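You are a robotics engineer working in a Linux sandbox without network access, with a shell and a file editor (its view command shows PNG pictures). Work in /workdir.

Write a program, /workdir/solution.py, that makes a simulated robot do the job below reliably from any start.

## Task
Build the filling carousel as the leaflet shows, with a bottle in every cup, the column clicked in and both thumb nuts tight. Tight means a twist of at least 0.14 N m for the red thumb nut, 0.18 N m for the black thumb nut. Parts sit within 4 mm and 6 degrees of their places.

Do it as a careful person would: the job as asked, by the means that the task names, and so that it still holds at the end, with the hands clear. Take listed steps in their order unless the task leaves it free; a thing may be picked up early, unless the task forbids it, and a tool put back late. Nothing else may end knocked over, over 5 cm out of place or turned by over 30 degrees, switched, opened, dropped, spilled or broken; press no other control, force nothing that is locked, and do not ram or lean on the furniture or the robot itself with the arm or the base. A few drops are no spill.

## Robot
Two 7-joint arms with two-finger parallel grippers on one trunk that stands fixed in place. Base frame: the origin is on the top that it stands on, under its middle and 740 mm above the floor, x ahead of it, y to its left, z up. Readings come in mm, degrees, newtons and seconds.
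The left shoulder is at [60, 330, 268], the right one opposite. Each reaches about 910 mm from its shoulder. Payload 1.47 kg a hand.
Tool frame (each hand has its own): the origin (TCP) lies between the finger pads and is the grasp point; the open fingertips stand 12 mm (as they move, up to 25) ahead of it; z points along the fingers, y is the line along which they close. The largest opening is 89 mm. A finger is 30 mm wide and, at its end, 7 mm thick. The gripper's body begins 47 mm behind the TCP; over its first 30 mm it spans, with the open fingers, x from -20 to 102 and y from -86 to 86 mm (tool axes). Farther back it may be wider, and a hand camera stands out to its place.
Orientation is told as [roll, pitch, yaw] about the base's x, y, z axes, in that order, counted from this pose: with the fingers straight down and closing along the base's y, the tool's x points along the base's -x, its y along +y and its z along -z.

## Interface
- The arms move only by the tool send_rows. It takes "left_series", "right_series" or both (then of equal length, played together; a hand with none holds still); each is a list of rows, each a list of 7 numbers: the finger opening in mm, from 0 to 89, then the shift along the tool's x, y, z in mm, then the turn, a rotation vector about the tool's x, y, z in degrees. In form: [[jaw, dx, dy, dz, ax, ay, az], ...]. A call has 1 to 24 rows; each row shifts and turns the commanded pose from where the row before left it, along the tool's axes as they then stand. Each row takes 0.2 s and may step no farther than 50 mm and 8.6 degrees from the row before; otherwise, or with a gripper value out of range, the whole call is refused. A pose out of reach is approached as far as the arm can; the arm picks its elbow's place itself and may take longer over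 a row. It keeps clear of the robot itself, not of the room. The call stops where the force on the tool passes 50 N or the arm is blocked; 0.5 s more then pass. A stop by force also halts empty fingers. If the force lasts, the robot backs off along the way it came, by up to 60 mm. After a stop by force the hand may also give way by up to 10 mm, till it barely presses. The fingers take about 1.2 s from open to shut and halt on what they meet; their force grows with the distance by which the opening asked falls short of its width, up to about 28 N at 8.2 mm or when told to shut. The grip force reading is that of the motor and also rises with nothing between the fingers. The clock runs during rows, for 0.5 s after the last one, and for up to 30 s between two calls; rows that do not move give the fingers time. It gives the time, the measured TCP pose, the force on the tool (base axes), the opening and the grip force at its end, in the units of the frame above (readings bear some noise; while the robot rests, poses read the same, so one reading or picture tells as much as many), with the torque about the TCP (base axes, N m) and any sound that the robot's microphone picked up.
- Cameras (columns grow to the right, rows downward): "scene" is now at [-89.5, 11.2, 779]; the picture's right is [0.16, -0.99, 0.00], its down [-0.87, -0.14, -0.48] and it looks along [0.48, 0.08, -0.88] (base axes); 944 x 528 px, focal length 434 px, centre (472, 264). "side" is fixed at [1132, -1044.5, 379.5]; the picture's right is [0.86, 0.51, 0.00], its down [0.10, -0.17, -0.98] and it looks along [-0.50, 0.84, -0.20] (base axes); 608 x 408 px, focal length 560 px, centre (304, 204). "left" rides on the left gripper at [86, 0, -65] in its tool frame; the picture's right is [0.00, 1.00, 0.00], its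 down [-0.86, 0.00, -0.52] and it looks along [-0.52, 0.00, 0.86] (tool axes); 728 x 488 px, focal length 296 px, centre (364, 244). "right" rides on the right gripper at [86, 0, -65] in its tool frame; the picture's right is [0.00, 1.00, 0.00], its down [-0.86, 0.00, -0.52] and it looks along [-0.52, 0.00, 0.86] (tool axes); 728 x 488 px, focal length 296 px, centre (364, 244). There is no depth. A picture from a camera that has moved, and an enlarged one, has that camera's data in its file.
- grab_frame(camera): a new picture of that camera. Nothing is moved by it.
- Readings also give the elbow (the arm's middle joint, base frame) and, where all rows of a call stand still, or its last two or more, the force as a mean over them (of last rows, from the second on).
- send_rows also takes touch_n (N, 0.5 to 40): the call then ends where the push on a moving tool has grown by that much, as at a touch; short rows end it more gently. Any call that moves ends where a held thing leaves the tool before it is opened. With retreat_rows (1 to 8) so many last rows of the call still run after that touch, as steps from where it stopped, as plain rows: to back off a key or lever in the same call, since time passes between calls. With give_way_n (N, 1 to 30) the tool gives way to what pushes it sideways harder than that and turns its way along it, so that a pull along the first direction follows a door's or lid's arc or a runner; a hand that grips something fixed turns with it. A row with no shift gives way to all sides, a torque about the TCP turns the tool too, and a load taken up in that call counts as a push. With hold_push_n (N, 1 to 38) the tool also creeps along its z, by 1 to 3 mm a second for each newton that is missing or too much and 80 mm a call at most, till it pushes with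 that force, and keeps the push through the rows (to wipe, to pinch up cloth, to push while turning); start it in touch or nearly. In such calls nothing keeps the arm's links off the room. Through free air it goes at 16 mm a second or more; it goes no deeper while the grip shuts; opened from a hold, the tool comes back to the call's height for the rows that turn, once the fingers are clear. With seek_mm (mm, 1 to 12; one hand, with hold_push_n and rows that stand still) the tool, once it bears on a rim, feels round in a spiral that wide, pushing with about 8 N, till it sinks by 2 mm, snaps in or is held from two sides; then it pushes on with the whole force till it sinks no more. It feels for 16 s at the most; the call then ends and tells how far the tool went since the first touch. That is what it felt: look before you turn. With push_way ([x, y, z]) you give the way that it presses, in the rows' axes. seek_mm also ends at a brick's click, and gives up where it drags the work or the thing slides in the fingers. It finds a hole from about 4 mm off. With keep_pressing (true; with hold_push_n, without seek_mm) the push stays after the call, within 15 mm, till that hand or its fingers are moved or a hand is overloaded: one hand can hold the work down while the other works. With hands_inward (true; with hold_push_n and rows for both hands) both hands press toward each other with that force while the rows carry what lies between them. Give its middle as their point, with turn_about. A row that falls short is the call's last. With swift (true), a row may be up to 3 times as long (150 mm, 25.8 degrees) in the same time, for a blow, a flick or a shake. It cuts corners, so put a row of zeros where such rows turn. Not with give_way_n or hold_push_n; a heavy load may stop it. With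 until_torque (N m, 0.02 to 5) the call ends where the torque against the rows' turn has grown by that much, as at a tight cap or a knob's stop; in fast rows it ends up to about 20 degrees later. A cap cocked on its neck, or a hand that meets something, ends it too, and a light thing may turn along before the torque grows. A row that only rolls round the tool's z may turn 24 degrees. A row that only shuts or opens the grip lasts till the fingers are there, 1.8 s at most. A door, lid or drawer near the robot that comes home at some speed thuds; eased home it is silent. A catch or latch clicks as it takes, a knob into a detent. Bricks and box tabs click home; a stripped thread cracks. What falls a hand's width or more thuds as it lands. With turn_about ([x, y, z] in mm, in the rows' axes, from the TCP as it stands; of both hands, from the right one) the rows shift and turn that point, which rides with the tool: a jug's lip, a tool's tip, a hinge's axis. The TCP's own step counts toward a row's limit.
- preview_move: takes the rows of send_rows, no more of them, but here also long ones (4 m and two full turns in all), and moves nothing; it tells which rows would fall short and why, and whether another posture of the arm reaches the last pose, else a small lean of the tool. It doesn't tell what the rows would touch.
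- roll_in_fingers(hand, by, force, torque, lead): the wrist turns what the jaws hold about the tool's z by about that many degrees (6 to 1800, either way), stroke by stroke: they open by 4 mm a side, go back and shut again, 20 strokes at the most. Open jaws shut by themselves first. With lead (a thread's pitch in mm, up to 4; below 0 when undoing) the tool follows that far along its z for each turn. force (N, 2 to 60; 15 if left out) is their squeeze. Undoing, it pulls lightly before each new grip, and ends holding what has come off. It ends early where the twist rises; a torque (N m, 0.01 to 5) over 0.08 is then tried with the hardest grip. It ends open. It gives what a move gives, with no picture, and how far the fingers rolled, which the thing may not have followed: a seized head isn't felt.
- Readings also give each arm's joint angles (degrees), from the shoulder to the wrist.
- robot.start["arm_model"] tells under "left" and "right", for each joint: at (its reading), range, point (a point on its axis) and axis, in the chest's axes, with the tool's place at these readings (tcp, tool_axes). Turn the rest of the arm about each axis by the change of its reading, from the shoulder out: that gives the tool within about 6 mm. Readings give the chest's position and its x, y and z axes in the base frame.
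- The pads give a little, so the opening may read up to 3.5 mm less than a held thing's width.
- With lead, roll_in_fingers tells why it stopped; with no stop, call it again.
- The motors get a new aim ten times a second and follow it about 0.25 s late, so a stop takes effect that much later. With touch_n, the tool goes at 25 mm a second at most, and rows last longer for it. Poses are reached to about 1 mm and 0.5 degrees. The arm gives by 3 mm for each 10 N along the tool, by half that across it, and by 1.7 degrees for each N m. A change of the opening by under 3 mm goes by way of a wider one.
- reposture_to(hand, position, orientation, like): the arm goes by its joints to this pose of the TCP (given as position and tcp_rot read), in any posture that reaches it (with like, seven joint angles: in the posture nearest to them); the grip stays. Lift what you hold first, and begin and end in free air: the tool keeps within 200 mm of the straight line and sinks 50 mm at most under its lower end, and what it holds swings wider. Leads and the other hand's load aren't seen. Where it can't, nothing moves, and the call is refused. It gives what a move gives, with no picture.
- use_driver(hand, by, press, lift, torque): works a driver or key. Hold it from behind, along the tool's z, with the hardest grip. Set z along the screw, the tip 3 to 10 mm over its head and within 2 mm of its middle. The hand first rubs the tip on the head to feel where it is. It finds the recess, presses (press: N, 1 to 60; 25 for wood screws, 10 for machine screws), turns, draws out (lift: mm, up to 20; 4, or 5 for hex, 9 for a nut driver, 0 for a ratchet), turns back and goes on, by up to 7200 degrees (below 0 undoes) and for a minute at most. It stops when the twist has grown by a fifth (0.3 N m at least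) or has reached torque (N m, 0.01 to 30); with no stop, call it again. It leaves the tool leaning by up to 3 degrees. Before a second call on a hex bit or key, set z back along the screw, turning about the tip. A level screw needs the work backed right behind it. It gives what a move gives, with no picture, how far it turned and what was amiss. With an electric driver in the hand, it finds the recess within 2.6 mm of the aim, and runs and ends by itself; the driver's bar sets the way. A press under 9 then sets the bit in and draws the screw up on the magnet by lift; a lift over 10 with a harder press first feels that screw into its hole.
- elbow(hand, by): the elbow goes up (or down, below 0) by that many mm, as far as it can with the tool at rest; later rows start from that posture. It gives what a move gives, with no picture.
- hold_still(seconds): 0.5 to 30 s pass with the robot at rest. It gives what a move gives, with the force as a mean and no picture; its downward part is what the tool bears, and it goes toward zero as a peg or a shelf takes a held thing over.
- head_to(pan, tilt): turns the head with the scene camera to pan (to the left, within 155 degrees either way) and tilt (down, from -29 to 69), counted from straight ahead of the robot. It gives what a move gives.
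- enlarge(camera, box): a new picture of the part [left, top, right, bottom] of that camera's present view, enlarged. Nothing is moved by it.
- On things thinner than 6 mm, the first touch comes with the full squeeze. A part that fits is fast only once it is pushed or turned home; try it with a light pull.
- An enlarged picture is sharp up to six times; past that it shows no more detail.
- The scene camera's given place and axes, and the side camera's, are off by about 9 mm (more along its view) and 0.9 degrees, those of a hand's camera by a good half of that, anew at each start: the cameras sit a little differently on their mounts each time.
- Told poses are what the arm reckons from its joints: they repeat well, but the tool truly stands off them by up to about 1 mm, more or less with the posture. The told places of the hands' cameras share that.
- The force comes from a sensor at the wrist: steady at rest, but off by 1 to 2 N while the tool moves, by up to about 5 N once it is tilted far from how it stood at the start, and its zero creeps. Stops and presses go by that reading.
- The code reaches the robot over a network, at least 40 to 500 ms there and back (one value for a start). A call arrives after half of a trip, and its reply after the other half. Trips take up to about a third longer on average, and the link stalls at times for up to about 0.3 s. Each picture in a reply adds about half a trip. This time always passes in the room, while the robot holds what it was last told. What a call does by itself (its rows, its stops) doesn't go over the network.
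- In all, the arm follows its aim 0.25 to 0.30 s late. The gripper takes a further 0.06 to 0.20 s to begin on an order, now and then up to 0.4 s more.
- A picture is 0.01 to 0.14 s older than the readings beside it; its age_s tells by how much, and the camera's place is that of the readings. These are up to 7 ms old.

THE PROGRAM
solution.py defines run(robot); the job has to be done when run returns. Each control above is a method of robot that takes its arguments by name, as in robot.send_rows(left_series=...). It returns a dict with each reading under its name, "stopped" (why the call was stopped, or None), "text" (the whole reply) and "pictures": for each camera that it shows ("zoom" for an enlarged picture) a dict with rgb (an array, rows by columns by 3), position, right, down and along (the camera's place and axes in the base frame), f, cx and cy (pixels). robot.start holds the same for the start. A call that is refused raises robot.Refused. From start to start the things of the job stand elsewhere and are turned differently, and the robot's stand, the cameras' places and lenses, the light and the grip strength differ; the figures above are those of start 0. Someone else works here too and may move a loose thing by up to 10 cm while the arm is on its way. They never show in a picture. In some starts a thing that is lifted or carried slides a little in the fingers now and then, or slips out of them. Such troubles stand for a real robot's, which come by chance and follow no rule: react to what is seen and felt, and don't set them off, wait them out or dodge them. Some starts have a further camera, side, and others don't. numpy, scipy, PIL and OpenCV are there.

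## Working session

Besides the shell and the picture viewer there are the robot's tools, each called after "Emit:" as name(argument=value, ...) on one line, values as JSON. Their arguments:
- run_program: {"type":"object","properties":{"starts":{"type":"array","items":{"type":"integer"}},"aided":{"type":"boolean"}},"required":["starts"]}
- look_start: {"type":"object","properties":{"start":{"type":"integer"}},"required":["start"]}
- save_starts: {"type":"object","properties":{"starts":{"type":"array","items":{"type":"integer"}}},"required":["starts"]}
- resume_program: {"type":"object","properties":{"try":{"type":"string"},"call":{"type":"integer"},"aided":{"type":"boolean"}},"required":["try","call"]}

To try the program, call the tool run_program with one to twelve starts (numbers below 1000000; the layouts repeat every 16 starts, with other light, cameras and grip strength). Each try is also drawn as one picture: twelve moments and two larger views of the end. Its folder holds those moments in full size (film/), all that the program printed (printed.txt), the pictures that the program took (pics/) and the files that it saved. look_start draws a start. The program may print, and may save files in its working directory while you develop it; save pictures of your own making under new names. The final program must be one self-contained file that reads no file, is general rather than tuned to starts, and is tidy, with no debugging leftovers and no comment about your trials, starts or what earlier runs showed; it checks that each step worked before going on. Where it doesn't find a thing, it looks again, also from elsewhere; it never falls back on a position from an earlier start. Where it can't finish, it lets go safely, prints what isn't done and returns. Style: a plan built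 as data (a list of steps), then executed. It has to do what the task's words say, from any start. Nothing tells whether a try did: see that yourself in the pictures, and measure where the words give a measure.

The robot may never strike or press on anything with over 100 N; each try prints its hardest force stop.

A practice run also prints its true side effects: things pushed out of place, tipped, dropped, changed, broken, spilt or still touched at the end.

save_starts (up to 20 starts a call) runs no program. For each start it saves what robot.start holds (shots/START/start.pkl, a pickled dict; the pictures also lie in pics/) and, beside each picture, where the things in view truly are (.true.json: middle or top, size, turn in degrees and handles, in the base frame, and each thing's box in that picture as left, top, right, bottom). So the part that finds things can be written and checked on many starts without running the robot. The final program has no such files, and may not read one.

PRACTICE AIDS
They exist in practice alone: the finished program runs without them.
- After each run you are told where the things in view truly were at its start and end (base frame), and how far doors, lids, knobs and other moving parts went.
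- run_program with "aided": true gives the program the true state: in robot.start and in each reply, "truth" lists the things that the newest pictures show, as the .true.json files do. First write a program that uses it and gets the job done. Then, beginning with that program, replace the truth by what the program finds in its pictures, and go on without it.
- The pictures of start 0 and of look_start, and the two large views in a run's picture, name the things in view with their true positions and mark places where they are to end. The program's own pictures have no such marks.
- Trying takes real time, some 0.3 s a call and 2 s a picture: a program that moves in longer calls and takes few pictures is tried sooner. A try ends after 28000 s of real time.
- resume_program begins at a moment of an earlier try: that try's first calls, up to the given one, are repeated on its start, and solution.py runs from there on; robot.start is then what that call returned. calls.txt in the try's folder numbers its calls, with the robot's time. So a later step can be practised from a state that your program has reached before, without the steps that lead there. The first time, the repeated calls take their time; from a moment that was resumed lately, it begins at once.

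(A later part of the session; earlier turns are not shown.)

```bash
cd /workdir; cat src/a_*.py src/b_*.py src/c_*.py
```

```text
import copy
import itertools
from collections.abc import Callable
from contextlib import suppress
from dataclasses import dataclass
from functools import cached_property, lru_cache

import cv2
import numpy as np
from scipy.spatial.distance import cdist
from scipy.spatial.transform import Rotation

X, Y, Z = np.eye(3)


# ---------------------------------------------------------------- poses (4 x 4, mm and degrees)

def pose(at=(0, 0, 0), axes=None):
    T = np.eye(4)
    T[:3, 3] = at
    if axes is not None:
        T[:3, :3] = axes
    return T


def shift(x=0.0, y=0.0, z=0.0):
    return pose((x, y, z))


def raised(T, by):
    return shift(z=by) @ T


def backed(T, by):
    return T @ shift(z=-by)


def turn(axis, degrees):
    return pose(axes=cv2.Rodrigues(np.radians(degrees) * np.asarray(axis, float))[0])


def inverse(T):
    return pose(-T[:3, :3].T @ T[:3, 3], T[:3, :3].T)


def apply(T, points):
    return np.asarray(points, float) @ T[:3, :3].T + T[:3, 3]


def unit(v):
    return v / np.maximum(np.linalg.norm(v, axis=-1, keepdims=True), 1e-9)


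def rotation_vector(axes):
    return Rotation.from_matrix(axes).as_rotvec(degrees=True)


def nudge(T, step):
    """T moved by a shift and a rotation vector, both along its own axes."""
    return T @ pose(step[:3], turn(step[3:6], 1)[:3, :3])


def difference(A, B):
    """The step with which nudge takes A to B."""
    D = inverse(A) @ B
    return np.r_[D[:3, 3], rotation_vector(D[:3, :3])]


def gap(A, B):
    return float(np.linalg.norm(A[:3, 3] - B[:3, 3]))


def angle(u, v):
    return float(np.degrees(np.arccos(np.clip(unit(u) @ unit(v), -1, 1))))


def heading(T):
    return float(np.degrees(np.arctan2(T[1, 0], T[0, 0])))


def wrap(degrees, period=360.0):
    return (degrees + period / 2) % period - period / 2


def least_turn(u, v):
    """The least turn that takes the direction u to v."""
    return turn(unit(np.cross(u, v)), angle(u, v))


def between(A, B, share):
    return nudge(A, difference(A, B) * share)


def chain(start, goals, step, swing):
    """Poses along straight lines through the goals, at most step mm and swing degrees apart."""
    poses = []
    for A, B in zip([start, *goals], goals):
        whole = difference(A, B)
        n = max(1, int(np.ceil(max(np.linalg.norm(whole[:3]) / step, np.linalg.norm(whole[3:]) / swing))))
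        poses += [nudge(A, whole * k / n) for k in range(1, n + 1)]
    return poses


# ---------------------------------------------------------------- shapes

AXIS = -500.0
CELL, MARGIN = 0.2, 12.0


class Solid:
    """A profile of (radius, height) corners, anticlockwise, swept round a point or a rectangle."""

    def __init__(self, profile, frame=None, half=(0, 0), cut=False):
        self.profile = np.array(profile, float)
        self.frame = np.eye(4) if frame is None else frame
        self.back = inverse(self.frame)
        self.half = np.array(half, float)
        self.cut = cut
        reach = self.half + self.profile[:, 0].max()
        self.box = np.array([[*-reach, self.profile[:, 1].min()], [*reach, self.profile[:, 1].max()]])
        real = self.profile[self.profile[:, 0] > AXIS]
        self.low, self.high = real.min(0) - MARGIN, real.max(0) + MARGIN
        inside = np.zeros(np.ceil((self.high - self.low) / CELL).astype(int)[::-1] + 1, np.uint8)
        filled = self.profile + np.outer(np.sign(self.profile[:, 1] - self.profile[:, 1].mean()), (0, 2 * cut))
        cv2.fillPoly(inside, [np.round((filled - self.low) / CELL * 8).astype(np.int32)], 1, shift=3)
        self.table = CELL * (cv2.distanceTransform(1 - inside, cv2.DIST_L2, 5)
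                             - np.maximum(cv2.distanceTransform(inside, cv2.DIST_L2, 5) - 1, 0))

    def corners(self):
        return apply(self.frame, list(itertools.product(*self.box.T)))

    def span(self, points, ways):
        """How far along each ray it enters and leaves the solid's box."""
        local = ways @ self.frame[:3, :3]
        ends = (self.box[:, None] - apply(self.back, points)) / np.where(np.abs(local) < 1e-9, 1e-9, local)
        return ends.min(0).max(1), ends.max(0).min(1)

    def distance(self, points):
        p = apply(self.back, points)
        a, b = np.abs(p[:, 0]) - self.half[0], np.abs(p[:, 1]) - self.half[1]
        r = np.hypot(np.maximum(a, 0), np.maximum(b, 0)) + np.minimum(np.maximum(a, b), 0)
        z = np.clip(p[:, 2], self.low[1], self.high[1])
        i = ((np.clip(r, self.low[0], self.high[0]) - self.low[0]) / CELL + 0.5).astype(int)
        near = self.table[((z - self.low[1]) / CELL + 0.5).astype(int), i]
        beyond = np.hypot(np.maximum(r - self.high[0], 0), p[:, 2] - z)
        return np.where(beyond > 0, MARGIN + np.hypot(near - MARGIN, beyond), near)

    def contour(self, r, z, step):
        """Points and tangents of the line that one corner of the profile sweeps."""
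        half, r = self.half + min(r, 0), max(r, 0)
        points, tangents = [], []
        for k in range(4):
            out = turn(Z, 90 * k)[:3, 0]
            along = np.cross(Z, out)
            depth, length = half[k % 2], half[1 - k % 2]
            n = int(np.ceil(2 * length / step))
            s = ((np.arange(n) + 0.5) / max(n, 1) * 2 - 1) * length
            points.append(out * (depth + r) + s[:, None] * along)
            tangents.append(np.tile(along, (n, 1)))
            n = int(round(r * np.pi / 2 / step))
            a = (np.arange(n)[:, None] + 0.5) / max(n, 1) * np.pi / 2
            points.append(out * depth + along * length + r * (np.cos(a) * out + np.sin(a) * along))
            tangents.append(np.cos(a) * along - np.sin(a) * out)
        return apply(self.frame, np.vstack(points) + z * Z), np.vstack(tangents) @ self.frame[:3, :3].T

    def creases(self, step):
        sides = unit(np.roll(self.profile, -1, 0) - self.profile)
        sharp = (np.sum(sides * np.roll(sides, 1, 0), 1) < 0.85) & (self.profile[:, 0] > AXIS)
        return [self.contour(r, z, step) for r, z in self.profile[sharp]]

    def skin(self, step):
        rings = []
        for a, b in zip(self.profile, np.roll(self.profile, -1, 0)):
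            if min(a[0], b[0]) > AXIS:
                rings += list(np.linspace(a, b, int(np.hypot(*(b - a)) / step) + 2))
        return np.vstack([self.contour(r, z, step)[0] for r, z in np.unique(np.round(rings, 1), axis=0)])

    def outlines(self, eye, step):
        """Points and tangents of the lines where the swept walls turn away from the eye."""
        eye = apply(self.back, eye)
        quarters = [(1, 1), (1, -1), (-1, 1), (-1, -1)] if self.half.any() else [(0, 0)]
        lines = []
        for a, b in zip(self.profile, np.roll(self.profile, -1, 0)):
            length = np.hypot(*(b - a))
            if min(a[0], b[0]) < 0 or b[1] - a[1] < 1 or length < step:
                continue
            outward, upward = (b[1] - a[1]) / length, (a[0] - b[0]) / length
            n = int(length / step)
            r, z = (a + (b - a) * ((np.arange(n) + 0.5) / n)[:, None]).T
            for quarter in quarters:
                centre = self.half * quarter
                away = eye[:2] - centre
                cosine = (outward * a[0] + upward * (a[1] - eye[2])) / (outward * np.hypot(*away) + 1e-9)
                for side in (-1, 1) if abs(cosine) < 1 else ():
                    t = np.arctan2(away[1], away[0]) + side * np.arccos(cosine)
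                    out = np.array([np.cos(t), np.sin(t)])
                    if (out * quarter >= 0).all():
                        tangent = self.frame[:3, :3] @ np.r_[-upward * out, outward]
                        lines.append((apply(self.frame, np.c_[centre + r[:, None] * out, z]), np.tile(tangent, (n, 1))))
        return lines


def rod(outline, **how):
    """A solid without a bore, from its outline of (radius, height) corners going up."""
    return Solid([(AXIS, outline[0][1]), *outline, (AXIS, outline[-1][1])], **how)


def block(size, at, round_by=0.0, **how):
    """A box of this size; at is the frame of the middle of its bottom."""
    half = np.array(size[:2]) / 2 - round_by
    return rod([(round_by, 0), (round_by, size[2])], frame=at, half=half, **how)


class Shape:
    """Solids less cuts, and printed rings (x, y, radius, height), with z up as the part is built in."""

    def __init__(self, *solids, marks=(), step=1.5):
        self.solids, self.marks, self.step = solids, marks, step
        corners = np.vstack([s.corners() for s in solids if not s.cut])
        self.low, self.high = corners.min(0), corners.max(0)
        self.middle = (self.low + self.high) / 2
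        self.radius = float(np.linalg.norm(self.high - self.low) / 2)
        lines = [line for s in solids for line in s.creases(step)]
        lines += [rod([(r, 0), (r, 1)], frame=shift(x, y)).contour(r, z, min(step, 1.5)) for x, y, r, z in marks]
        self.lines = self.on_skin(lines)
        skin = np.vstack([s.skin(4 * step) for s in solids if not s.cut])
        self.skin = skin[np.unique(np.round(skin / (2 * step)), axis=0, return_index=True)[1]]

    def distance(self, points):
        d = np.min([s.distance(points) for s in self.solids if not s.cut], axis=0)
        for s in self.solids:
            if s.cut:
                d = np.maximum(d, -s.distance(points))
        return d

    def stray(self, A, B):
        """How far the shape's skin moves at most between two poses."""
        return float(np.linalg.norm(apply(B - A, self.skin), axis=1).max())

    def on_skin(self, lines):
        if not lines:
            return np.zeros((0, 3)), np.zeros((0, 3))
        points, tangents = (np.vstack(part) for part in zip(*lines))
        keep = np.abs(self.distance(points)) < 0.45
        return points[keep], tangents[keep]

    def hides(self, points, eye, skin=-0.35):
        """Which points lie behind the shape for this eye."""
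        way, length = unit(eye - points), np.linalg.norm(eye - points, axis=1)
        hidden = np.zeros(len(points), bool)
        for solid in self.solids:
            if solid.cut:
                continue
            enter, leave = solid.span(points, way)
            enter, leave = np.maximum(enter, 0.6), np.minimum(leave, length)
            rays = np.flatnonzero((leave > enter) & ~hidden)
            if len(rays):
                n = int(np.clip((leave - enter)[rays].max(), 3, 48))
                t = enter[rays, None] + (leave - enter)[rays, None] * np.linspace(0, 1, n) ** 1.3
                probes = (points[rays, None] + t[..., None] * way[rays, None]).reshape(-1, 3)
                inside = np.flatnonzero(solid.distance(probes) < skin)
                for cut in (s for s in self.solids if s.cut):
                    inside = inside[cut.distance(probes[inside]) > -skin]
                hidden[rays[inside // n]] = True
        return hidden

    def edges(self, eye):
        """The points and tangents of the edges that this eye sees."""
        away = eye - self.middle
        return self.edges_from(tuple(np.round(unit(away) * 30)), round(np.log(np.linalg.norm(away)) * 12))

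    @lru_cache(maxsize=3000)
    def edges_from(self, direction, remoteness):
        eye = self.middle + unit(np.array(direction)) * np.exp(remoteness / 12)
        outlines = [line for s in self.solids if not s.cut for line in s.outlines(eye, self.step)]
        points, tangents = (np.vstack(part) for part in zip(self.lines, self.on_skin(outlines)))
        keep = ~self.hides(points, eye)
        return points[keep], tangents[keep]


# ---------------------------------------------------------------- the arms' joints and bodies

DOWN = np.diag([-1.0, 1.0, -1.0])
CROSS = np.array([np.cross(np.eye(3), axis) for axis in np.eye(3)])


def tool_pose(position, rot):
    return pose(position, Rotation.from_euler("xyz", rot, degrees=True).as_matrix() @ DOWN)


def tool_rot(T):
    return Rotation.from_matrix(T[:3, :3] @ DOWN).as_euler("xyz", degrees=True)


class Joints:
    """Forward and inverse kinematics of one arm, from the model that the robot tells."""

    def __init__(self, start, side):
        model = start["arm_model"][side]
        chest = pose(start["chest position"], np.array(start["chest axes"]).T)
        self.zero = np.array(model["at"], float)
        self.low, self.high = np.array(model["range"], float).T
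        self.points = apply(chest, model["point"])
        self.axes = unit(np.array(model["axis"], float) @ chest[:3, :3].T)
        self.tool = tool_pose(start[side + "_position"], start[side + "_tcp_rot"])
        self.cross = self.cross_of(self.axes)

    def forward(self, q):
        """The tool's pose, and a point on each joint's axis with that axis."""
        t = np.radians(q - self.zero)[:, None, None]
        steps = np.tile(np.eye(4), (7, 1, 1))
        steps[:, :3, :3] += np.sin(t) * self.cross + (1 - np.cos(t)) * self.cross @ self.cross
        steps[:, :3, 3] = self.points - np.einsum("nij,nj->ni", steps[:, :3, :3], self.points)
        for k in range(1, 7):
            steps[k] = steps[k - 1] @ steps[k]
        points = np.einsum("nij,nj->ni", steps[:, :3, :3], self.points) + steps[:, :3, 3]
        return steps[6] @ self.tool, points, np.einsum("nij,nj->ni", steps[:, :3, :3], self.axes)

    def rates(self, T, points, axes):
        return np.vstack([np.einsum("nij,nj->in", self.cross_of(axes), (T[:3, 3] - points) / 300), axes.T])

    def solve(self, goal, q, rounds=30):
        """The joint angles that reach the goal with the least motion from q, or None."""
        q = np.array(q, float)
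        for _ in range(rounds):
            T, points, axes = self.forward(q)
            twist = cv2.Rodrigues(goal[:3, :3] @ T[:3, :3].T)[0].ravel()
            error = np.r_[(goal[:3, 3] - T[:3, 3]) / 300, twist]
            if np.abs(error).max() < 1e-3:
                return q
            J = self.rates(T, points, axes)
            step = np.degrees(J.T @ np.linalg.solve(J @ J.T + 1e-3 * np.eye(6), error))
            q += step * min(1, 30 / max(np.abs(step).max(), 1e-9))
        return None

    @staticmethod
    def cross_of(axes):
        return np.einsum("nk,kij->nij", axes, CROSS)

    def slack(self, q):
        """How far the nearest joint is from its end; the elbow is also kept off the straight."""
        return float(min((q - self.low).min(), (self.high - q).min(), q[3] - 22))

    def trace(self, q, poses):
        """The postures that the arm takes when it follows these poses from q, or None if it cannot."""
        postures = []
        for T in poses:
            last, q = q, self.solve(T, q, rounds=8)
            if q is None or np.abs(q - last).max() > 35 or self.slack(q) < min(7, self.slack(last) - 0.1):
                return None
            postures.append(q)
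        return postures

    def postures(self, goal):
        """Postures that reach the goal, with the elbow swung step by step to either side."""
        toward = goal[:3, 3] - 220 * goal[:3, 2] - self.points[1]
        seed = np.array([self.axes[0][2] * np.degrees(np.arctan2(toward[1], toward[0])), 0, 0, 115, 0, 70, 0])
        seed[6] = self.roll_to(goal, seed)
        middle = self.solve(goal, seed)
        if middle is None:
            return []
        found = [middle]
        for sense in (-1, 1):
            q, way = middle, sense * np.array([-1, 0, 1, 0, 0, 0, 0])
            for _ in range(8):
                idle = np.linalg.svd(self.rates(*self.forward(q)))[2][-1]
                way = idle * np.sign(idle @ way)
                q = self.solve(goal, q + 20 * way, rounds=6)
                if q is None:
                    break
                found.append(q)
        return [q for q in (wrap(q) * (1, 1, 1, 0, 1, 1, 1) + q * (0, 0, 0, 1, 0, 0, 0) for q in found) if self.slack(q) > 7]

    def roll_to(self, goal, q):
        T, _, axes = self.forward(q)
        return float(np.degrees(np.arctan2(np.cross(T[:3, 0], goal[:3, 0]) @ axes[6], T[:3, 0] @ goal[:3, 0])))


def fingertip(opening):
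    """How far the fingertips stand ahead of the TCP; the fingers swing on 55 mm links."""
    return np.sqrt(55.0 ** 2 - (opening / 2 - 8.94) ** 2) - 30.04


def balls(a, b, radius, spacing=None):
    """Rows of (x, y, z, radius) along a line."""
    a, b = np.array([*a, radius], float), np.array([*b, radius], float)
    n = int(np.linalg.norm(b - a) / (spacing or radius * 0.7)) + 1
    return a + (b - a) * (np.arange(n + 1) / n)[:, None]


def finger_balls(opening):
    """Both fingers with their links, in the tool's frame."""
    y, tip = opening / 2, fingertip(opening)
    rows = [balls((-13.5, y + out, tip - back), (13.5, y + out, tip - back), 1.5, 4)
            for out, back in [(1.5, 1.5), (5.5, 1.5), (1.5, 6), (5.5, 6), (12.5, 10), (12.5, 15)]]
    rows += [balls((-8, y + 7, tip - back), (8, y + 7, tip - back), 7) for back in (14, 21, 28, 35)]
    rows += [balls((x, y + 12, tip - 42), (x, y + 27, tip - 60), 12) for x in (-5, 5)]
    rows += [balls((x, y + 27, tip - 62), (x, 45, -92), 14) for x in (-5, 5)]
    rows += [balls((x, y + 11, tip - 46), (x, 20, -76), 9) for x in (-8, 8)]
    one = np.vstack(rows)
    return np.vstack([one, one * (1, -1, 1, 1)])


BODY_BALLS = np.vstack([balls((0, -22, -78), (0, 22, -78), 22), balls((0, -18, -108), (0, 18, -108), 40),
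                        balls((0, 0, -125), (0, 0, -160), 44), balls((35, 0, -125), (88, 0, -88), 13),
                        *[balls((22, y, -62), (70, y, -66), 16, 16) for y in (-10, 10)],
                        balls((90, -6, -72), (90, 6, -72), 21), balls((-46, -6, -108), (-46, 6, -108), 30)])


@lru_cache(maxsize=None)
def hand_balls(opening):
    return np.vstack([finger_balls(opening), BODY_BALLS])


def placed(T, rows):
    return np.c_[apply(T, rows[:, :3]), rows[:, 3]]


def link_balls(points, axes):
    """The arm as four groups of balls: the post from its foot up, the upper arm, the forearm and the wrist."""
    shoulder, top, elbow, wrist, flange = points[[1, 2, 3, 4, 6]]
    up, along = unit(top - shoulder), axes[4] * np.sign(axes[4] @ (wrist - elbow))
    bend = wrist - along * ((wrist - elbow) @ along)
    above = flange + axes[6] * ((wrist - flange) @ axes[6])
    lobe = shoulder - 68 * np.sign(shoulder[1]) * axes[1]
    post = [(*shoulder[:2], -10, 64), balls((*shoulder[:2], 32), shoulder, 54)]
    upper = [balls(shoulder, lobe, 52), balls(lobe, lobe + 110 * up, 46), balls(shoulder + 125 * up, top - 30 * up, 54),
             balls(elbow - 38 * axes[3], elbow + 38 * axes[3], 56)]
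    fore = [balls(bend + 50 * along, wrist - 60 * along, 52)]
    end = [balls(wrist - 25 * axes[5], wrist + 25 * axes[5], 50), balls(above, flange, 48)]
    return [np.vstack(group) for group in (post, upper, fore, end)]


def apart(a, b):
    """The least room between two sets of balls."""
    return float((cdist(a[:, :3], b[:, :3]) - a[:, 3:] - b[:, 3]).min())


# ---------------------------------------------------------------- the kit

@dataclass(frozen=True)
class Grip:
    """A stretch of a part's z axis, from low to high, that the jaws can take across this width, from so many sides
    (0 for any) counted from the phase. A grip over the corners may give, as the part turns in the jaws."""
    low: float
    high: float
    width: float
    sides: int = 0
    x: float = 0.0
    phase: float = 0.0
    give: float = 0.0


@dataclass(eq=False)
class Kind:
    """symmetry: how often the part looks the same in one turn about z, 0 for a round one.
    tilts: the turns about y, or (x, y), with which it can lie, the usual one first.
    tips: further tilts, each with a height, from which it falls more upright when it is let go.
    props: the heights of the rails and posts on which it may lie."""
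    name: str
    shape: Shape
    grips: tuple = ()
    colour: str = None
    symmetry: int = 0
    tilts: tuple = (0,)
    tips: tuple = ()
    props: tuple = ()
    two_ended: bool = False
    count: int = 1

    def stance(self, tilt):
        """The part at this tilt on a floor at height 0, with its middle over the origin."""
        T = turn(X, tilt[0]) @ turn(Y, tilt[1]) if isinstance(tilt, tuple) else turn(Y, tilt)
        return shift(*-apply(T, self.shape.middle)[:2], -apply(T, self.shape.skin)[:, 2].min()) @ T

    def rests(self):
        return [self.stance(tilt) for tilt in self.tilts]

    def landings(self):
        """The poses in which the part may be let go, the most upright first."""
        tipping = [raised(self.stance(tilt), height) for tilt, height in self.tips]
        return sorted(self.rests() + tipping, key=lambda T: -round(T[2, 2], 3))

    @cached_property
    def ups(self):
        """The directions in the part's frame that can point up when it rests."""
        spins = [turn(Z, yaw) for yaw in np.arange(0, 360, 360 / (self.symmetry or 180))]
        ups = np.array([(rest @ spin)[2, :3] for rest in self.rests() for spin in spins])
        return np.vstack([ups, -Z]) if self.two_ended else ups

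    @cached_property
    def attitudes(self):
        """Poses with the middle at the origin that cover all the ways in which the part can be turned."""
        tilts = np.degrees(np.arccos(np.linspace(1, 0 if self.two_ended else -1, 150 if self.two_ended else 300)))
        spins = np.arange(0, 360 / (self.symmetry or 360), 15)
        return np.array([turn(Z, 137.5 * k) @ turn(Y, tilt) @ turn(Z, spin) @ shift(*-self.shape.middle)
                         for k, tilt in enumerate(tilts) for spin in spins])

    def turns(self):
        """The turns that leave the part as it is."""
        spins = [turn(Z, yaw) for yaw in np.arange(0, 360, 360 / (self.symmetry or 24))]
        over = shift(z=2 * self.shape.middle[2]) @ turn(X, 180)
        return spins + [over @ T for T in spins if self.two_ended]


def square_tube(outside, inside, low, high, round_by=2.0):
    half = outside / 2 - round_by
    return Solid([(inside / 2 - half, low), (round_by, low), (round_by, high), (inside / 2 - half, high)], half=(half, half))


STUD, SOCKET, PIN_HOLE = shift(-32), shift(83), shift(-32, -73)
PLATE_TOP = 14.0
PITCH = 1.5
CUPS = [turn(Z, 60 * k) @ shift(52, 0, 4.5) for k in range(6)]
ARM_HOLE = shift(-63)

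BASE = Kind("base", Shape(
    block((240, 176, 11), shift(z=3), 8),
    rod([(4.85, 13), (4.85, 51), (3.85, 51), (3.85, 57.8), (2.65, 59)], frame=STUD),
    Solid([(-5.5, 13), (3, 13), (3, 44), (-5.5, 44)], SOCKET, (14, 14)),
    marks=[(-32, -73, 5, PLATE_TOP), (-32, -73, 8.6, PLATE_TOP)], step=2.5), symmetry=1)

RING = Kind("thrust ring", Shape(Solid([(6.3, 0), (20, 0), (20, 5), (6.3, 5), (5.3, 4), (5.3, 1)])),
            (Grip(0, 5, 40),), "yellow", props=(13,), two_ended=True)

TURNTABLE = Kind("turntable", Shape(
    Solid([(5.4, 0), (78, 0), (78, 5), (15, 5), (15, 30), (5.4, 30)]),
    *[Solid([(19, -0.5), (21, -0.5), (21, 18.5), (19, 18.5)], cup) for cup in CUPS],
    *[block((20, 10.6, 5), turn(Z, 60 * k + 30) @ shift(77.5), cut=True) for k in range(6)], step=2.5),
    (Grip(12, 30, 30),), "blue", symmetry=6, props=(12,))

NUT_SHAPE = Shape(Solid([(4.5, 0), (13.4, 0), (13.4, 16), (AXIS, 16), (AXIS, 10), (4.5, 10)]))
NUT_TIPS = ((15, 2), (30, 0), (30, 6), (90, 10))
RED_NUT = Kind("red thumb nut", NUT_SHAPE, (Grip(0, 16, 27.3),), "red", tilts=(0, 180, 90), tips=NUT_TIPS)
BLACK_NUT = Kind("black thumb nut", NUT_SHAPE, (Grip(0, 16, 27.3),), "black", tilts=(0, 180, 90), tips=NUT_TIPS)

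PIN = Kind("index pin", Shape(rod([(3.3, 0), (4.5, 1.5), (4.5, 22.5), (8, 22.5), (8, 42.3), (6.3, 44)])),
           (Grip(23, 43, 16),), "yellow", tilts=(0, 90, 180), tips=((90, 10),))

BOTTLE = Kind("bottle", Shape(
    Solid([(AXIS, 0), (15, 0), (17, 2), (17, 52), (15.5, 57), (10, 62), (9.6, 63.5), (11, 63.5), (11, 65.5),
           (9.6, 65.5), (9.6, 80), (7.6, 80), (7.6, 62), (AXIS, 62)]),
    marks=[(0, 0, 17.1, z) for z in (27.2, 28.8, 38.7, 40.3)]),
    (Grip(66, 80, 19.2), Grip(5, 52, 34)), "glass", tilts=(0, 90), count=6)

COLUMN = Kind("column", Shape(
    rod([(-0.9, 0), (0.6, 2.2), (0.6, 28.6), (3.6, 28.6), (3.6, 34.2), (0.6, 34.2), (0.6, 132.3), (-0.9, 134.3)], half=(7.4, 7.4)),
    rod([(3.75, 133), (3.75, 144), (2.75, 145)])),
    (Grip(40, 133, 16, 4),), "metal", symmetry=4, tilts=(90, 0), props=(11,))

TUBE = Kind("spacer tube", Shape(square_tube(24, 17.2, 0, 70)),
            (Grip(0, 70, 24, 4), *[Grip(0, 70, width, 4, phase=phase, give=width - 24)
                                   for width, phase in ((28.5, 15), (28.5, 75), (31.3, 30), (31.3, 60), (32.3, 45))]),
            "green", symmetry=4, tilts=(0, 90), two_ended=True)

ARM = Kind("funnel arm", Shape(block((92.7, 30, 12), shift(-31.35), 4), square_tube(25.6, 17, 11, 30),
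                               rod([(9.7, 0), (9.7, 12)], frame=ARM_HOLE, cut=True), block((17, 17, 12), shift(), cut=True)),
           (Grip(13, 30, 25.6, 4), Grip(0, 12, 30, 2, -31)), "orange", symmetry=1,
           tilts=(0, (90, 0), (-90, 0), (180, -15)), tips=((55, 0), (-55, 0), (65, 12), (-65, 12)), props=(8, 12))

FUNNEL = Kind("funnel", Shape(Solid([(3, 0), (4.4, 0), (4.8, 11), (9.15, 14), (9.15, 25), (13, 25), (13, 27), (25.65, 48),
                                     (25.65, 58), (24, 58), (24, 49), (7, 24), (3, 14)])),
              (Grip(48, 58, 51.3), Grip(13, 25, 18.3)), "cream", tilts=(0, 72, 180), tips=((85, 5), (85, 18)), props=(6,))

STRAINER = Kind("strainer", Shape(Solid([(AXIS, 0), (21.6, 0), (22.8, 1.5), (22.8, 6), (26, 6), (26, 18), (23.8, 18),
                                         (23.8, 8), (20.8, 8), (20.8, 2), (AXIS, 2)])),
                (Grip(6, 18, 52),), "purple", tilts=(0, 180), tips=((60, 0), (75, 8), (75, 18)))

LID = Kind("lid", Shape(rod([(21.6, 0), (22.8, 1.5), (22.8, 6), (26, 6), (26, 9), (7, 9), (7, 25)])),
           (Grip(10, 25, 14), Grip(5, 10, 52)), "teal", tilts=(0, 180, 140), tips=((55, 0), (75, 15)))

LEAFLET = Kind("leaflet", Shape(block((190, 420, 2), shift(-95)), block((3, 420, 297), shift(-1, 0, 2) @ turn(Y, -30)), step=6),
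               symmetry=1)


def tray(bore, *fittings):
    """A tray with blocks (length, width, top, x, y) on its floor; the first has a bore of this radius."""
    pan = Solid([(AXIS, 0), (8, 0), (8, 11.6), (5.4, 11.6), (5.4, 4), (AXIS, 4)], half=(152, 112))
    blocks = [block((a, b, top - 3), shift(x, y, 3)) for a, b, top, x, y in fittings]
    hole = rod([(bore, 6), (bore, fittings[0][2])], frame=shift(*fittings[0][3:]), cut=True)
    return Kind("tray", Shape(pan, *blocks, hole, step=4), symmetry=1)


TRAYS = (tray(10, (32, 32, 32, 30, -80), (45, 8, 12, 115, -42), (45, 8, 12, 115, 25)),
         tray(5, (30, 30, 20, 90, 88), (140, 8, 12, 75, 5), (140, 8, 12, 75, -65), (34, 8, 14, -125, 35), (34, 8, 14, -125, -52),
              (20, 20, 13, -55, -80)))

PARTS = (TURNTABLE, ARM, TUBE, STRAINER, LID, RED_NUT, RING, PIN, FUNNEL, COLUMN, BLACK_NUT, BOTTLE)
```

```bash
cd /workdir; cat src/d_*.py src/e_*.py
```

```text
# ---------------------------------------------------------------- pictures

class Camera:
    """What has been learnt about one camera: how it sits off its told place, and its colour for grey."""

    def __init__(self, name):
        self.name = name
        self.mount = np.zeros(6)
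        self.white = np.ones(3)


class View:
    """One picture with its camera's place; blockers are the robot's balls at that moment."""

    def __init__(self, picture, camera, blockers=None):
        self.camera, self.rgb, self.f = camera, picture["rgb"], picture["f"]
        self.centre = np.array([picture["cx"], picture["cy"]]) - 0.5
        self.size = np.array(self.rgb.shape[1::-1])
        left, _, right = np.linalg.svd(np.array([picture["right"], picture["down"], picture["along"]]).T)
        self.told = pose(picture["position"], left @ right)
        self.blockers = np.zeros((0, 4)) if blockers is None else blockers
        self.update()

    @cached_property
    def halved(self):
        view = copy.copy(self)
        view.__dict__ = {name: vars(self)[name] for name in ("camera", "told", "blockers")}
        view.rgb = cv2.resize(self.rgb[:self.size[1] // 2 * 2, :self.size[0] // 2 * 2], None, fx=0.5, fy=0.5, interpolation=cv2.INTER_AREA)
        view.f, view.centre, view.size = self.f / 2, (self.centre - 0.5) / 2, self.size // 2
        view.update()
        return view

    def at_most(self, scale, point):
        """This view, shrunk till it has no more than so many pixels to the millimetre at the point."""
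        return self.halved.at_most(scale, point) if self.scale(point) > scale and self.size[1] > 100 else self

    def update(self):
        if "halved" in vars(self):
            self.halved.update()
        self.frame = nudge(self.told, self.camera.mount)
        self.back, self.eye = inverse(self.frame), self.frame[:3, 3]
        self.depths = np.full(self.size[::-1] // 4 + 1, 1e4, np.float32)
        local = placed(self.back, self.blockers)
        local = local[local[:, 2] > local[:, 3] + 8]
        for x, y, z, radius in local[np.argsort(-local[:, 2])]:
            spot = np.array([x, y]) / z * self.f + self.centre
            reach = radius * self.f * np.sqrt(np.hypot(np.hypot(x, y), z) / z) / np.sqrt(z * z - radius * radius) + 2
            if (np.abs(spot - self.size / 2) < self.size / 2 + reach).all():
                cv2.circle(self.depths, tuple(int(v) for v in spot), int(reach), float(z), -1, shift=2)

    def project(self, points):
        local = apply(self.back, points)
        return local[..., :2] / np.maximum(local[..., 2:], 1) * self.f + self.centre

    def scale(self, point):
        """Pixels to the millimetre at this point."""
        return self.f / np.maximum(apply(self.back, point)[..., 2], 20)

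    def shows(self, points, margin=4):
        """Which points lie in the picture and not behind the robot."""
        pixels, depth = self.project(points), apply(self.back, points)[..., 2]
        inside = (pixels > margin).all(-1) & (pixels < self.size - 1 - margin).all(-1) & (depth > 20)
        return inside & (depth < lookup(self.depths, pixels / 4))

    @cached_property
    def slopes(self):
        image = cv2.GaussianBlur(np.sqrt(self.rgb.astype(np.float32) + 4) * 16, (0, 0), 0.8)
        return [cv2.Scharr(image, cv2.CV_32F, *order) / 32 for order in ((1, 0), (0, 1))]

    @cached_property
    def grain(self):
        """The slope at which an edge counts half."""
        return max(2.5 * float(np.median(np.sqrt(sum(s[::4, ::4] ** 2 for s in self.slopes).sum(2)))), 2.0)

    @cached_property
    def field(self):
        """At each pixel, how clear its edge is (length) and twice the direction of its slope (angle)."""
        doubled = ((self.slopes[0] + 1j * self.slopes[1]) ** 2).sum(2)
        return (doubled / (np.abs(doubled) + self.grain ** 2)).astype(np.complex64)

    @cached_property
    def busy(self):
        return cv2.GaussianBlur(np.abs(self.field), (0, 0), 3)

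    def tints(self, pixels):
        """Hue, saturation and brightness at these pixels."""
        rgb = lookup(self.smooth, pixels).reshape(1, -1, 3) / self.camera.white
        return cv2.cvtColor(rgb.astype(np.float32), cv2.COLOR_RGB2HSV)[0].T

    @cached_property
    def smooth(self):
        return cv2.blur(self.rgb, (3, 3))

    def edges_across(self, pixels, normals, reach):
        """For each pixel, the offsets along its normal of the clearest edges within reach, and how clear they are."""
        stride = max(0.5, reach / 24)
        offsets = np.arange(-reach - stride, reach + 1.5 * stride, stride)
        probes = (pixels[:, None] + normals[:, None] * offsets[:, None]).astype(np.float32)
        along = np.c_[-normals[:, 1], normals[:, 0]][:, None].astype(np.float32)
        dx, dy = (sum(cv2.remap(s, probes + k * along, None, cv2.INTER_LINEAR) for k in (-1.5, 0, 1.5)) / 3 for s in self.slopes)
        nx, ny = normals.T[:, :, None, None].astype(np.float32)
        across, lengthwise = ((dx * nx + dy * ny) ** 2).sum(2), ((dx * ny - dy * nx) ** 2).sum(2)
        slope = np.sqrt(across)
        peak = (slope[:, 1:-1] >= slope[:, 2:]) & (slope[:, 1:-1] > slope[:, :-2])
        clear = np.maximum(across - 2 * lengthwise, 0) / (across + self.grain ** 2) * (0.6 + 0.4 * slope / (slope + 5 * self.grain))
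        clear = clear[:, 1:-1] * peak
        best = np.argsort(-clear, axis=1)[:, :5]
        before, top, after = (np.take_along_axis(slope, best + k, 1) for k in range(3))
        fine = np.clip((before - after) / np.minimum(before - 2 * top + after, -1e-6), -1, 1) * stride / 2
        return offsets[best + 1] + fine, np.take_along_axis(clear, best, 1)


def lookup(image, pixels):
    columns = np.clip(pixels[..., 0] + 0.5, 0, image.shape[1] - 1).astype(np.intp)
    rows = np.clip(pixels[..., 1] + 0.5, 0, image.shape[0] - 1).astype(np.intp)
    return image[rows, columns]


def seen_edges(view, shape, T, hidden=None):
    """The shape's edge points that the view shows (in the shape's frame), with their pixels and normals."""
    points, tangents = shape.edges(apply(inverse(T), view.eye))
    placed_points = apply(T, points)
    keep = view.shows(placed_points)
    if hidden and keep.any():
        keep[keep] = ~hidden(placed_points[keep], view.eye)
    pixels = view.project(placed_points[keep])
    along = unit(view.project(apply(T, points[keep] + 0.1 * tangents[keep])) - pixels)
    return points[keep], pixels, np.c_[-along[:, 1], along[:, 0]], len(points)


def evenness(normals):
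    """Weights that let edges of a rare direction count for more than those of a common one."""
    alike = np.abs(normals @ normals[::max(1, len(normals) // 60)].T) ** 8
    weights = 1 / np.sqrt(alike.mean(1) + 0.03)
    return weights / weights.sum()


def slide_rates(view, points, normals):
    """How far each point's pixel goes along its normal for each mm that the point moves, in the camera's axes."""
    local = apply(view.back, points)
    rates = np.c_[normals, -(normals * local[:, :2]).sum(1) / local[:, 2]]
    return rates * view.f / local[:, 2:], local


# ---------------------------------------------------------------- fitting a shape to pictures

def fit(views, shape, start, spread, hidden=None, reaches=(5.0, 2.0, 0.8), axes=None, mount=False):
    """The pose near start at which the shape's edges lie best on those in the views.

    spread: how far the pose may plausibly be off, as three shifts and three turns, along the axes of the
    frame axes (the base's, at the shape's middle, unless given). With mount, the camera's seat is fitted too.
    """
    axes = pose(apply(start, shape.middle)) if axes is None else axes
    stiffness = np.r_[1 / np.maximum(spread, 1e-3) ** 2, [1 / 4 ** 2, 1 / 4 ** 2, 1 / 9 ** 2, 3, 3, 3] * mount]
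    camera, inside = views[0].camera, inverse(axes) @ start
    state = np.r_[np.zeros(6), camera.mount if mount else []]
    for reach in reaches:
        moved = nudge(axes, state)
        T, blocks = moved @ inside, []
        for view in views:
            view = view.at_most(max(14 / reach, 1.5), apply(T, shape.middle))
            points, pixels, normals, _ = seen_edges(view, shape, T, hidden)
            if len(points) < 8:
                continue
            scale = float(view.scale(apply(T, shape.middle)))
            offsets, clear = view.edges_across(pixels, normals, max(2.0, reach * scale))
            rates, local = slide_rates(view, apply(T, points), normals)
            pull = rates @ (view.back @ moved)[:3, :3]
            columns = [pull, np.radians(np.cross(apply(inside, points), pull))]
            columns += [-rates, -np.radians(np.cross(local, rates))] * mount
            sharp = np.full(len(points), np.hypot(0.5, 0.2 * scale))
            blocks.append((np.hstack(columns), offsets, clear, sharp, np.full(len(points), reach * scale / 2)))
        if not blocks:
            break
        rates, offsets, clear, sharp, wide = (np.concatenate(part) for part in zip(*blocks))
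        step = np.zeros(len(state))
        for share in (1, 1, 0.8, 0.65, 0.5, 0.4, 0.4):
            window = np.maximum(wide * share, sharp)
            votes = clear * np.exp(-0.5 * ((offsets - (rates @ step)[:, None]) / window[:, None]) ** 2)
            total = votes.sum(1)
            weights = total / (total + 0.15) / (8 * window * sharp)
            wanted = (votes * offsets).sum(1) / (total + 1e-9)
            step = np.linalg.solve(rates.T @ (rates * weights[:, None]) + np.diag(stiffness),
                                   rates.T @ (weights * wanted) - stiffness * state)
        state = state + step
        if mount:
            camera.mount = state[6:]
            for view in views:
                view.update()
    return nudge(axes, state) @ inside


@lru_cache(maxsize=None)
def template(shape, azimuth, elevation):
    """A thinned set of the edges that are seen from far off in this direction, with their weights."""
    way = apply(turn(Z, azimuth) @ turn(Y, -elevation), X)
    points, tangents = shape.edges(shape.middle + max(400, 2 * shape.radius) * way)
    every = max(1, len(points) // int(50 + shape.radius))
    points, tangents = points[::every], tangents[::every]
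    return points, tangents, evenness(unit(np.cross(tangents, way)))


def sweep(view, shape, T, spots):
    """How well the shape's edges agree with the view when it is shifted from T by each of these nearby spots."""
    centre = spots.mean(0)
    way = unit(apply(inverse(T), view.eye - centre) - shape.middle)
    points, tangents, weights = template(shape, 15 * round(np.degrees(np.arctan2(way[1], way[0])) / 15),
                                         10 * round(np.degrees(np.arcsin(way[2])) / 10))
    ends = [view.project(apply(T, points + k * tangents) + centre) for k in (0, 1)]
    along = unit(ends[1] - ends[0]) @ (1, 1j)
    local = (apply(view.back @ T, points).astype(np.float32).T[:, None]
             + (spots @ view.back[:3, :3].T).astype(np.float32).T[:, :, None])
    near = np.float32(view.f) / np.maximum(local[2], 1)
    pixels = np.stack([local[0] * near + np.float32(view.centre[0]), local[1] * near + np.float32(view.centre[1])], -1)
    found = cv2.remap(view.field.view(np.float32).reshape(*view.field.shape, 2), pixels, None, cv2.INTER_LINEAR)
    return (found.view(np.complex64)[..., 0] @ (-np.conj(along) ** 2 * weights).astype(np.complex64)).real


def choose_views(views, weights, most):
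    """The weights (views by places) with all set to zero but the best few for each place, one from each standpoint."""
    weights = weights + 1e-6 * np.arange(len(views))[:, None] * (weights > 0)
    eyes = np.array([view.eye for view in views])
    weights = weights * (weights >= np.array([weights[same].max(0) for same in cdist(eyes, eyes) < 5]))
    return weights * (weights >= np.sort(weights, axis=0)[-min(most, len(views))])


def best_views(views, points, most=6):
    """The views that show these points best."""
    weights = np.array([[view.shows(points).mean() ** 2 * np.sqrt(view.scale(points.mean(0)))] for view in views])
    return [view for view, weight in zip(views, choose_views(views, weights, most)[:, 0]) if weight > 0.02]


def tally(views, shape, stances, spots, hidden=None, scale=1.3):
    """For each stance and each spot, how well the shape's edges agree with the views when it is shifted there."""
    tiles = np.unique(spots[:, :2] // 120, axis=0, return_inverse=True)[1].ravel()
    middles = spots + np.mean([apply(T, shape.middle) for T in stances], axis=0)
    ends = middles[:, None] + min(0.6 * shape.radius, 30) * np.array([0 * X, X, -X, Y, -Y, Z])
    weights = np.array([view.shows(ends).mean(1) ** 3 * np.sqrt(np.minimum(view.scale(middles), 1.5)) for view in views])
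    for view, weight in zip(views, weights if hidden else ()):
        weight[weight > 0] *= ~hidden(middles[weight > 0], view.eye)
    weights = choose_views(views, weights * (weights > 0.1), 4)
    scores = np.zeros((len(stances), len(spots)), np.float32)
    for view, weight in zip(views, weights):
        for tile in np.unique(tiles[weight > 0]):
            some = np.flatnonzero((tiles == tile) & (weight > 0))
            coarse = view.at_most(scale, middles[some].mean(0))
            for k, T in enumerate(stances):
                scores[k, some] += weight[some] * sweep(coarse, shape, T, spots[some])
    return scores / (weights.sum(0) + 0.3)


def search(views, shape, stances, spots, most, hidden=None):
    """The best poses of the shape in different places, as (score, pose), over all stances shifted by all spots."""
    scores = tally(views, shape, stances, spots, hidden)
    return [(float(scores[:, k].max()), shift(*spots[k]) @ stances[scores[:, k].argmax()]) for k in peaks(scores.max(0), spots, most)]


def peaks(scores, spots, most):
    """The indices of the best few spots that lie apart from each other."""
    found = []
    while len(found) < most and scores.max(initial=0) > 0:
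        found.append(scores.argmax())
        scores = scores * (np.linalg.norm(spots - spots[found[-1]], axis=1) >= 12)
    return found


def grid(low, high, step):
    xs, ys = np.meshgrid(*(np.arange(a, b + step / 2, step) for a, b in zip(low, high)))
    return np.c_[xs.ravel(), ys.ravel(), np.zeros(xs.size)]


def agreement(views, shape, T, hidden=None):
    """How well the shape's edges are borne out at T (about 0 by chance, 1 at best), and in how many whole views."""
    total = weight = seen = 0.0
    for view in views:
        view = view.at_most(3.0, apply(T, shape.middle))
        points, pixels, normals, whole = seen_edges(view, shape, T, hidden)
        if len(points) >= max(8, 0.15 * whole):
            scale = float(view.scale(apply(T, shape.middle)))
            slack = max(0.5, 0.3 * scale)
            doubled = (normals @ (1, 1j)) ** 2
            found = np.max([(lookup(view.field, pixels + k * slack * normals) * doubled.conj()).real for k in (-1, 0, 1)], axis=0)
            share = len(points) / whole * min(scale, 1.5)
            total, weight, seen = total + share * (found @ evenness(normals)), weight + share, seen + len(points) / whole
    return total / (weight + 0.1), seen


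# ---------------------------------------------------------------- what stands where

WALL_X = -176.0
HEAD_POST = balls((-50, 0, 0), (-115, 0, 800), 60)


class Trouble(Exception):
    """A step did not work out as planned."""


class Lost(Trouble):
    """A part is not where it was thought to be."""

    def __init__(self, words, thing):
        super().__init__(words)
        self.thing = thing


@dataclass(eq=False)
class Thing:
    kind: Kind
    pose: np.ndarray
    built: bool = False

    @property
    def middle(self):
        return apply(self.pose, self.kind.shape.middle)


class Scene:
    def __init__(self):
        self.things = []

    def all(self, kind):
        return [thing for thing in self.things if thing.kind is kind]

    def one(self, kind):
        return next(iter(self.all(kind)), None)

    def missing(self, kind):
        return kind.count - len(self.all(kind))

    def loose(self, *kinds):
        return [thing for thing in self.things if thing.kind in (kinds or PARTS) and not thing.built]

    def move_base(self, T):
        """Sets the base at this pose, with all that is built on it."""
        moved = T @ inverse(self.one(BASE).pose)
        for thing in self.things:
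            if thing.built:
                thing.pose = moved @ thing.pose

    def room(self, rows, skip=(), table=True):
        """The room between each ball and the nearest thing, the table or the wall; 40 mm at most."""
        points, radii = rows[:, :3], rows[:, 3]
        room = np.minimum(points[:, 0] - WALL_X - radii, 40)
        if table:
            room = np.minimum(room, points[:, 2] - radii)
        low, high = points.min(0) - radii.max() - 40, points.max(0) + radii.max() + 40
        for thing in self.things:
            shape, middle = thing.kind.shape, thing.middle
            if thing in skip or (middle + shape.radius < low).any() or (middle - shape.radius > high).any():
                continue
            local = apply(inverse(thing.pose), points)
            near = np.maximum(local - shape.high, shape.low - local).max(1) - radii < room
            if near.any():
                room[near] = np.minimum(room[near], shape.distance(local[near]) - radii[near])
        return room

    def point_room(self, points, skip=(), table=True):
        return self.room(np.c_[points, np.zeros(len(points))], skip, table)

    def floor(self, spots):
        """The spots raised to the top of the tray, the base plate or the built-in turntable that lies there."""
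        spots = spots * (1, 1, 0)
        for thing in self.things:
            height = {BASE: PLATE_TOP, TRAYS[0]: 4, TRAYS[1]: 4, TURNTABLE: 24 * thing.built}.get(thing.kind)
            if height:
                on = thing.kind.shape.distance(apply(inverse(thing.pose), spots * (1, 1, 0) + (height - 1.5) * Z)) < 0
                spots[on, 2] = np.maximum(spots[on, 2], height)
        return spots

    def hider(self, *skip):
        return lambda points, eye: self.hides(points, eye, skip)

    def hides(self, points, eye, skip=()):
        """Which points lie behind some thing for this eye."""
        hidden = np.zeros(len(points), bool)
        way = unit(points - eye)
        for thing in self.things:
            if thing not in skip and len(points):
                shape, toward = thing.kind.shape, thing.middle - eye
                if toward @ toward - (way @ toward).max() ** 2 < shape.radius ** 2:
                    back = inverse(thing.pose)
                    hidden |= shape.hides(apply(back, points), apply(back, eye), skin=-0.5)
        return hidden
```

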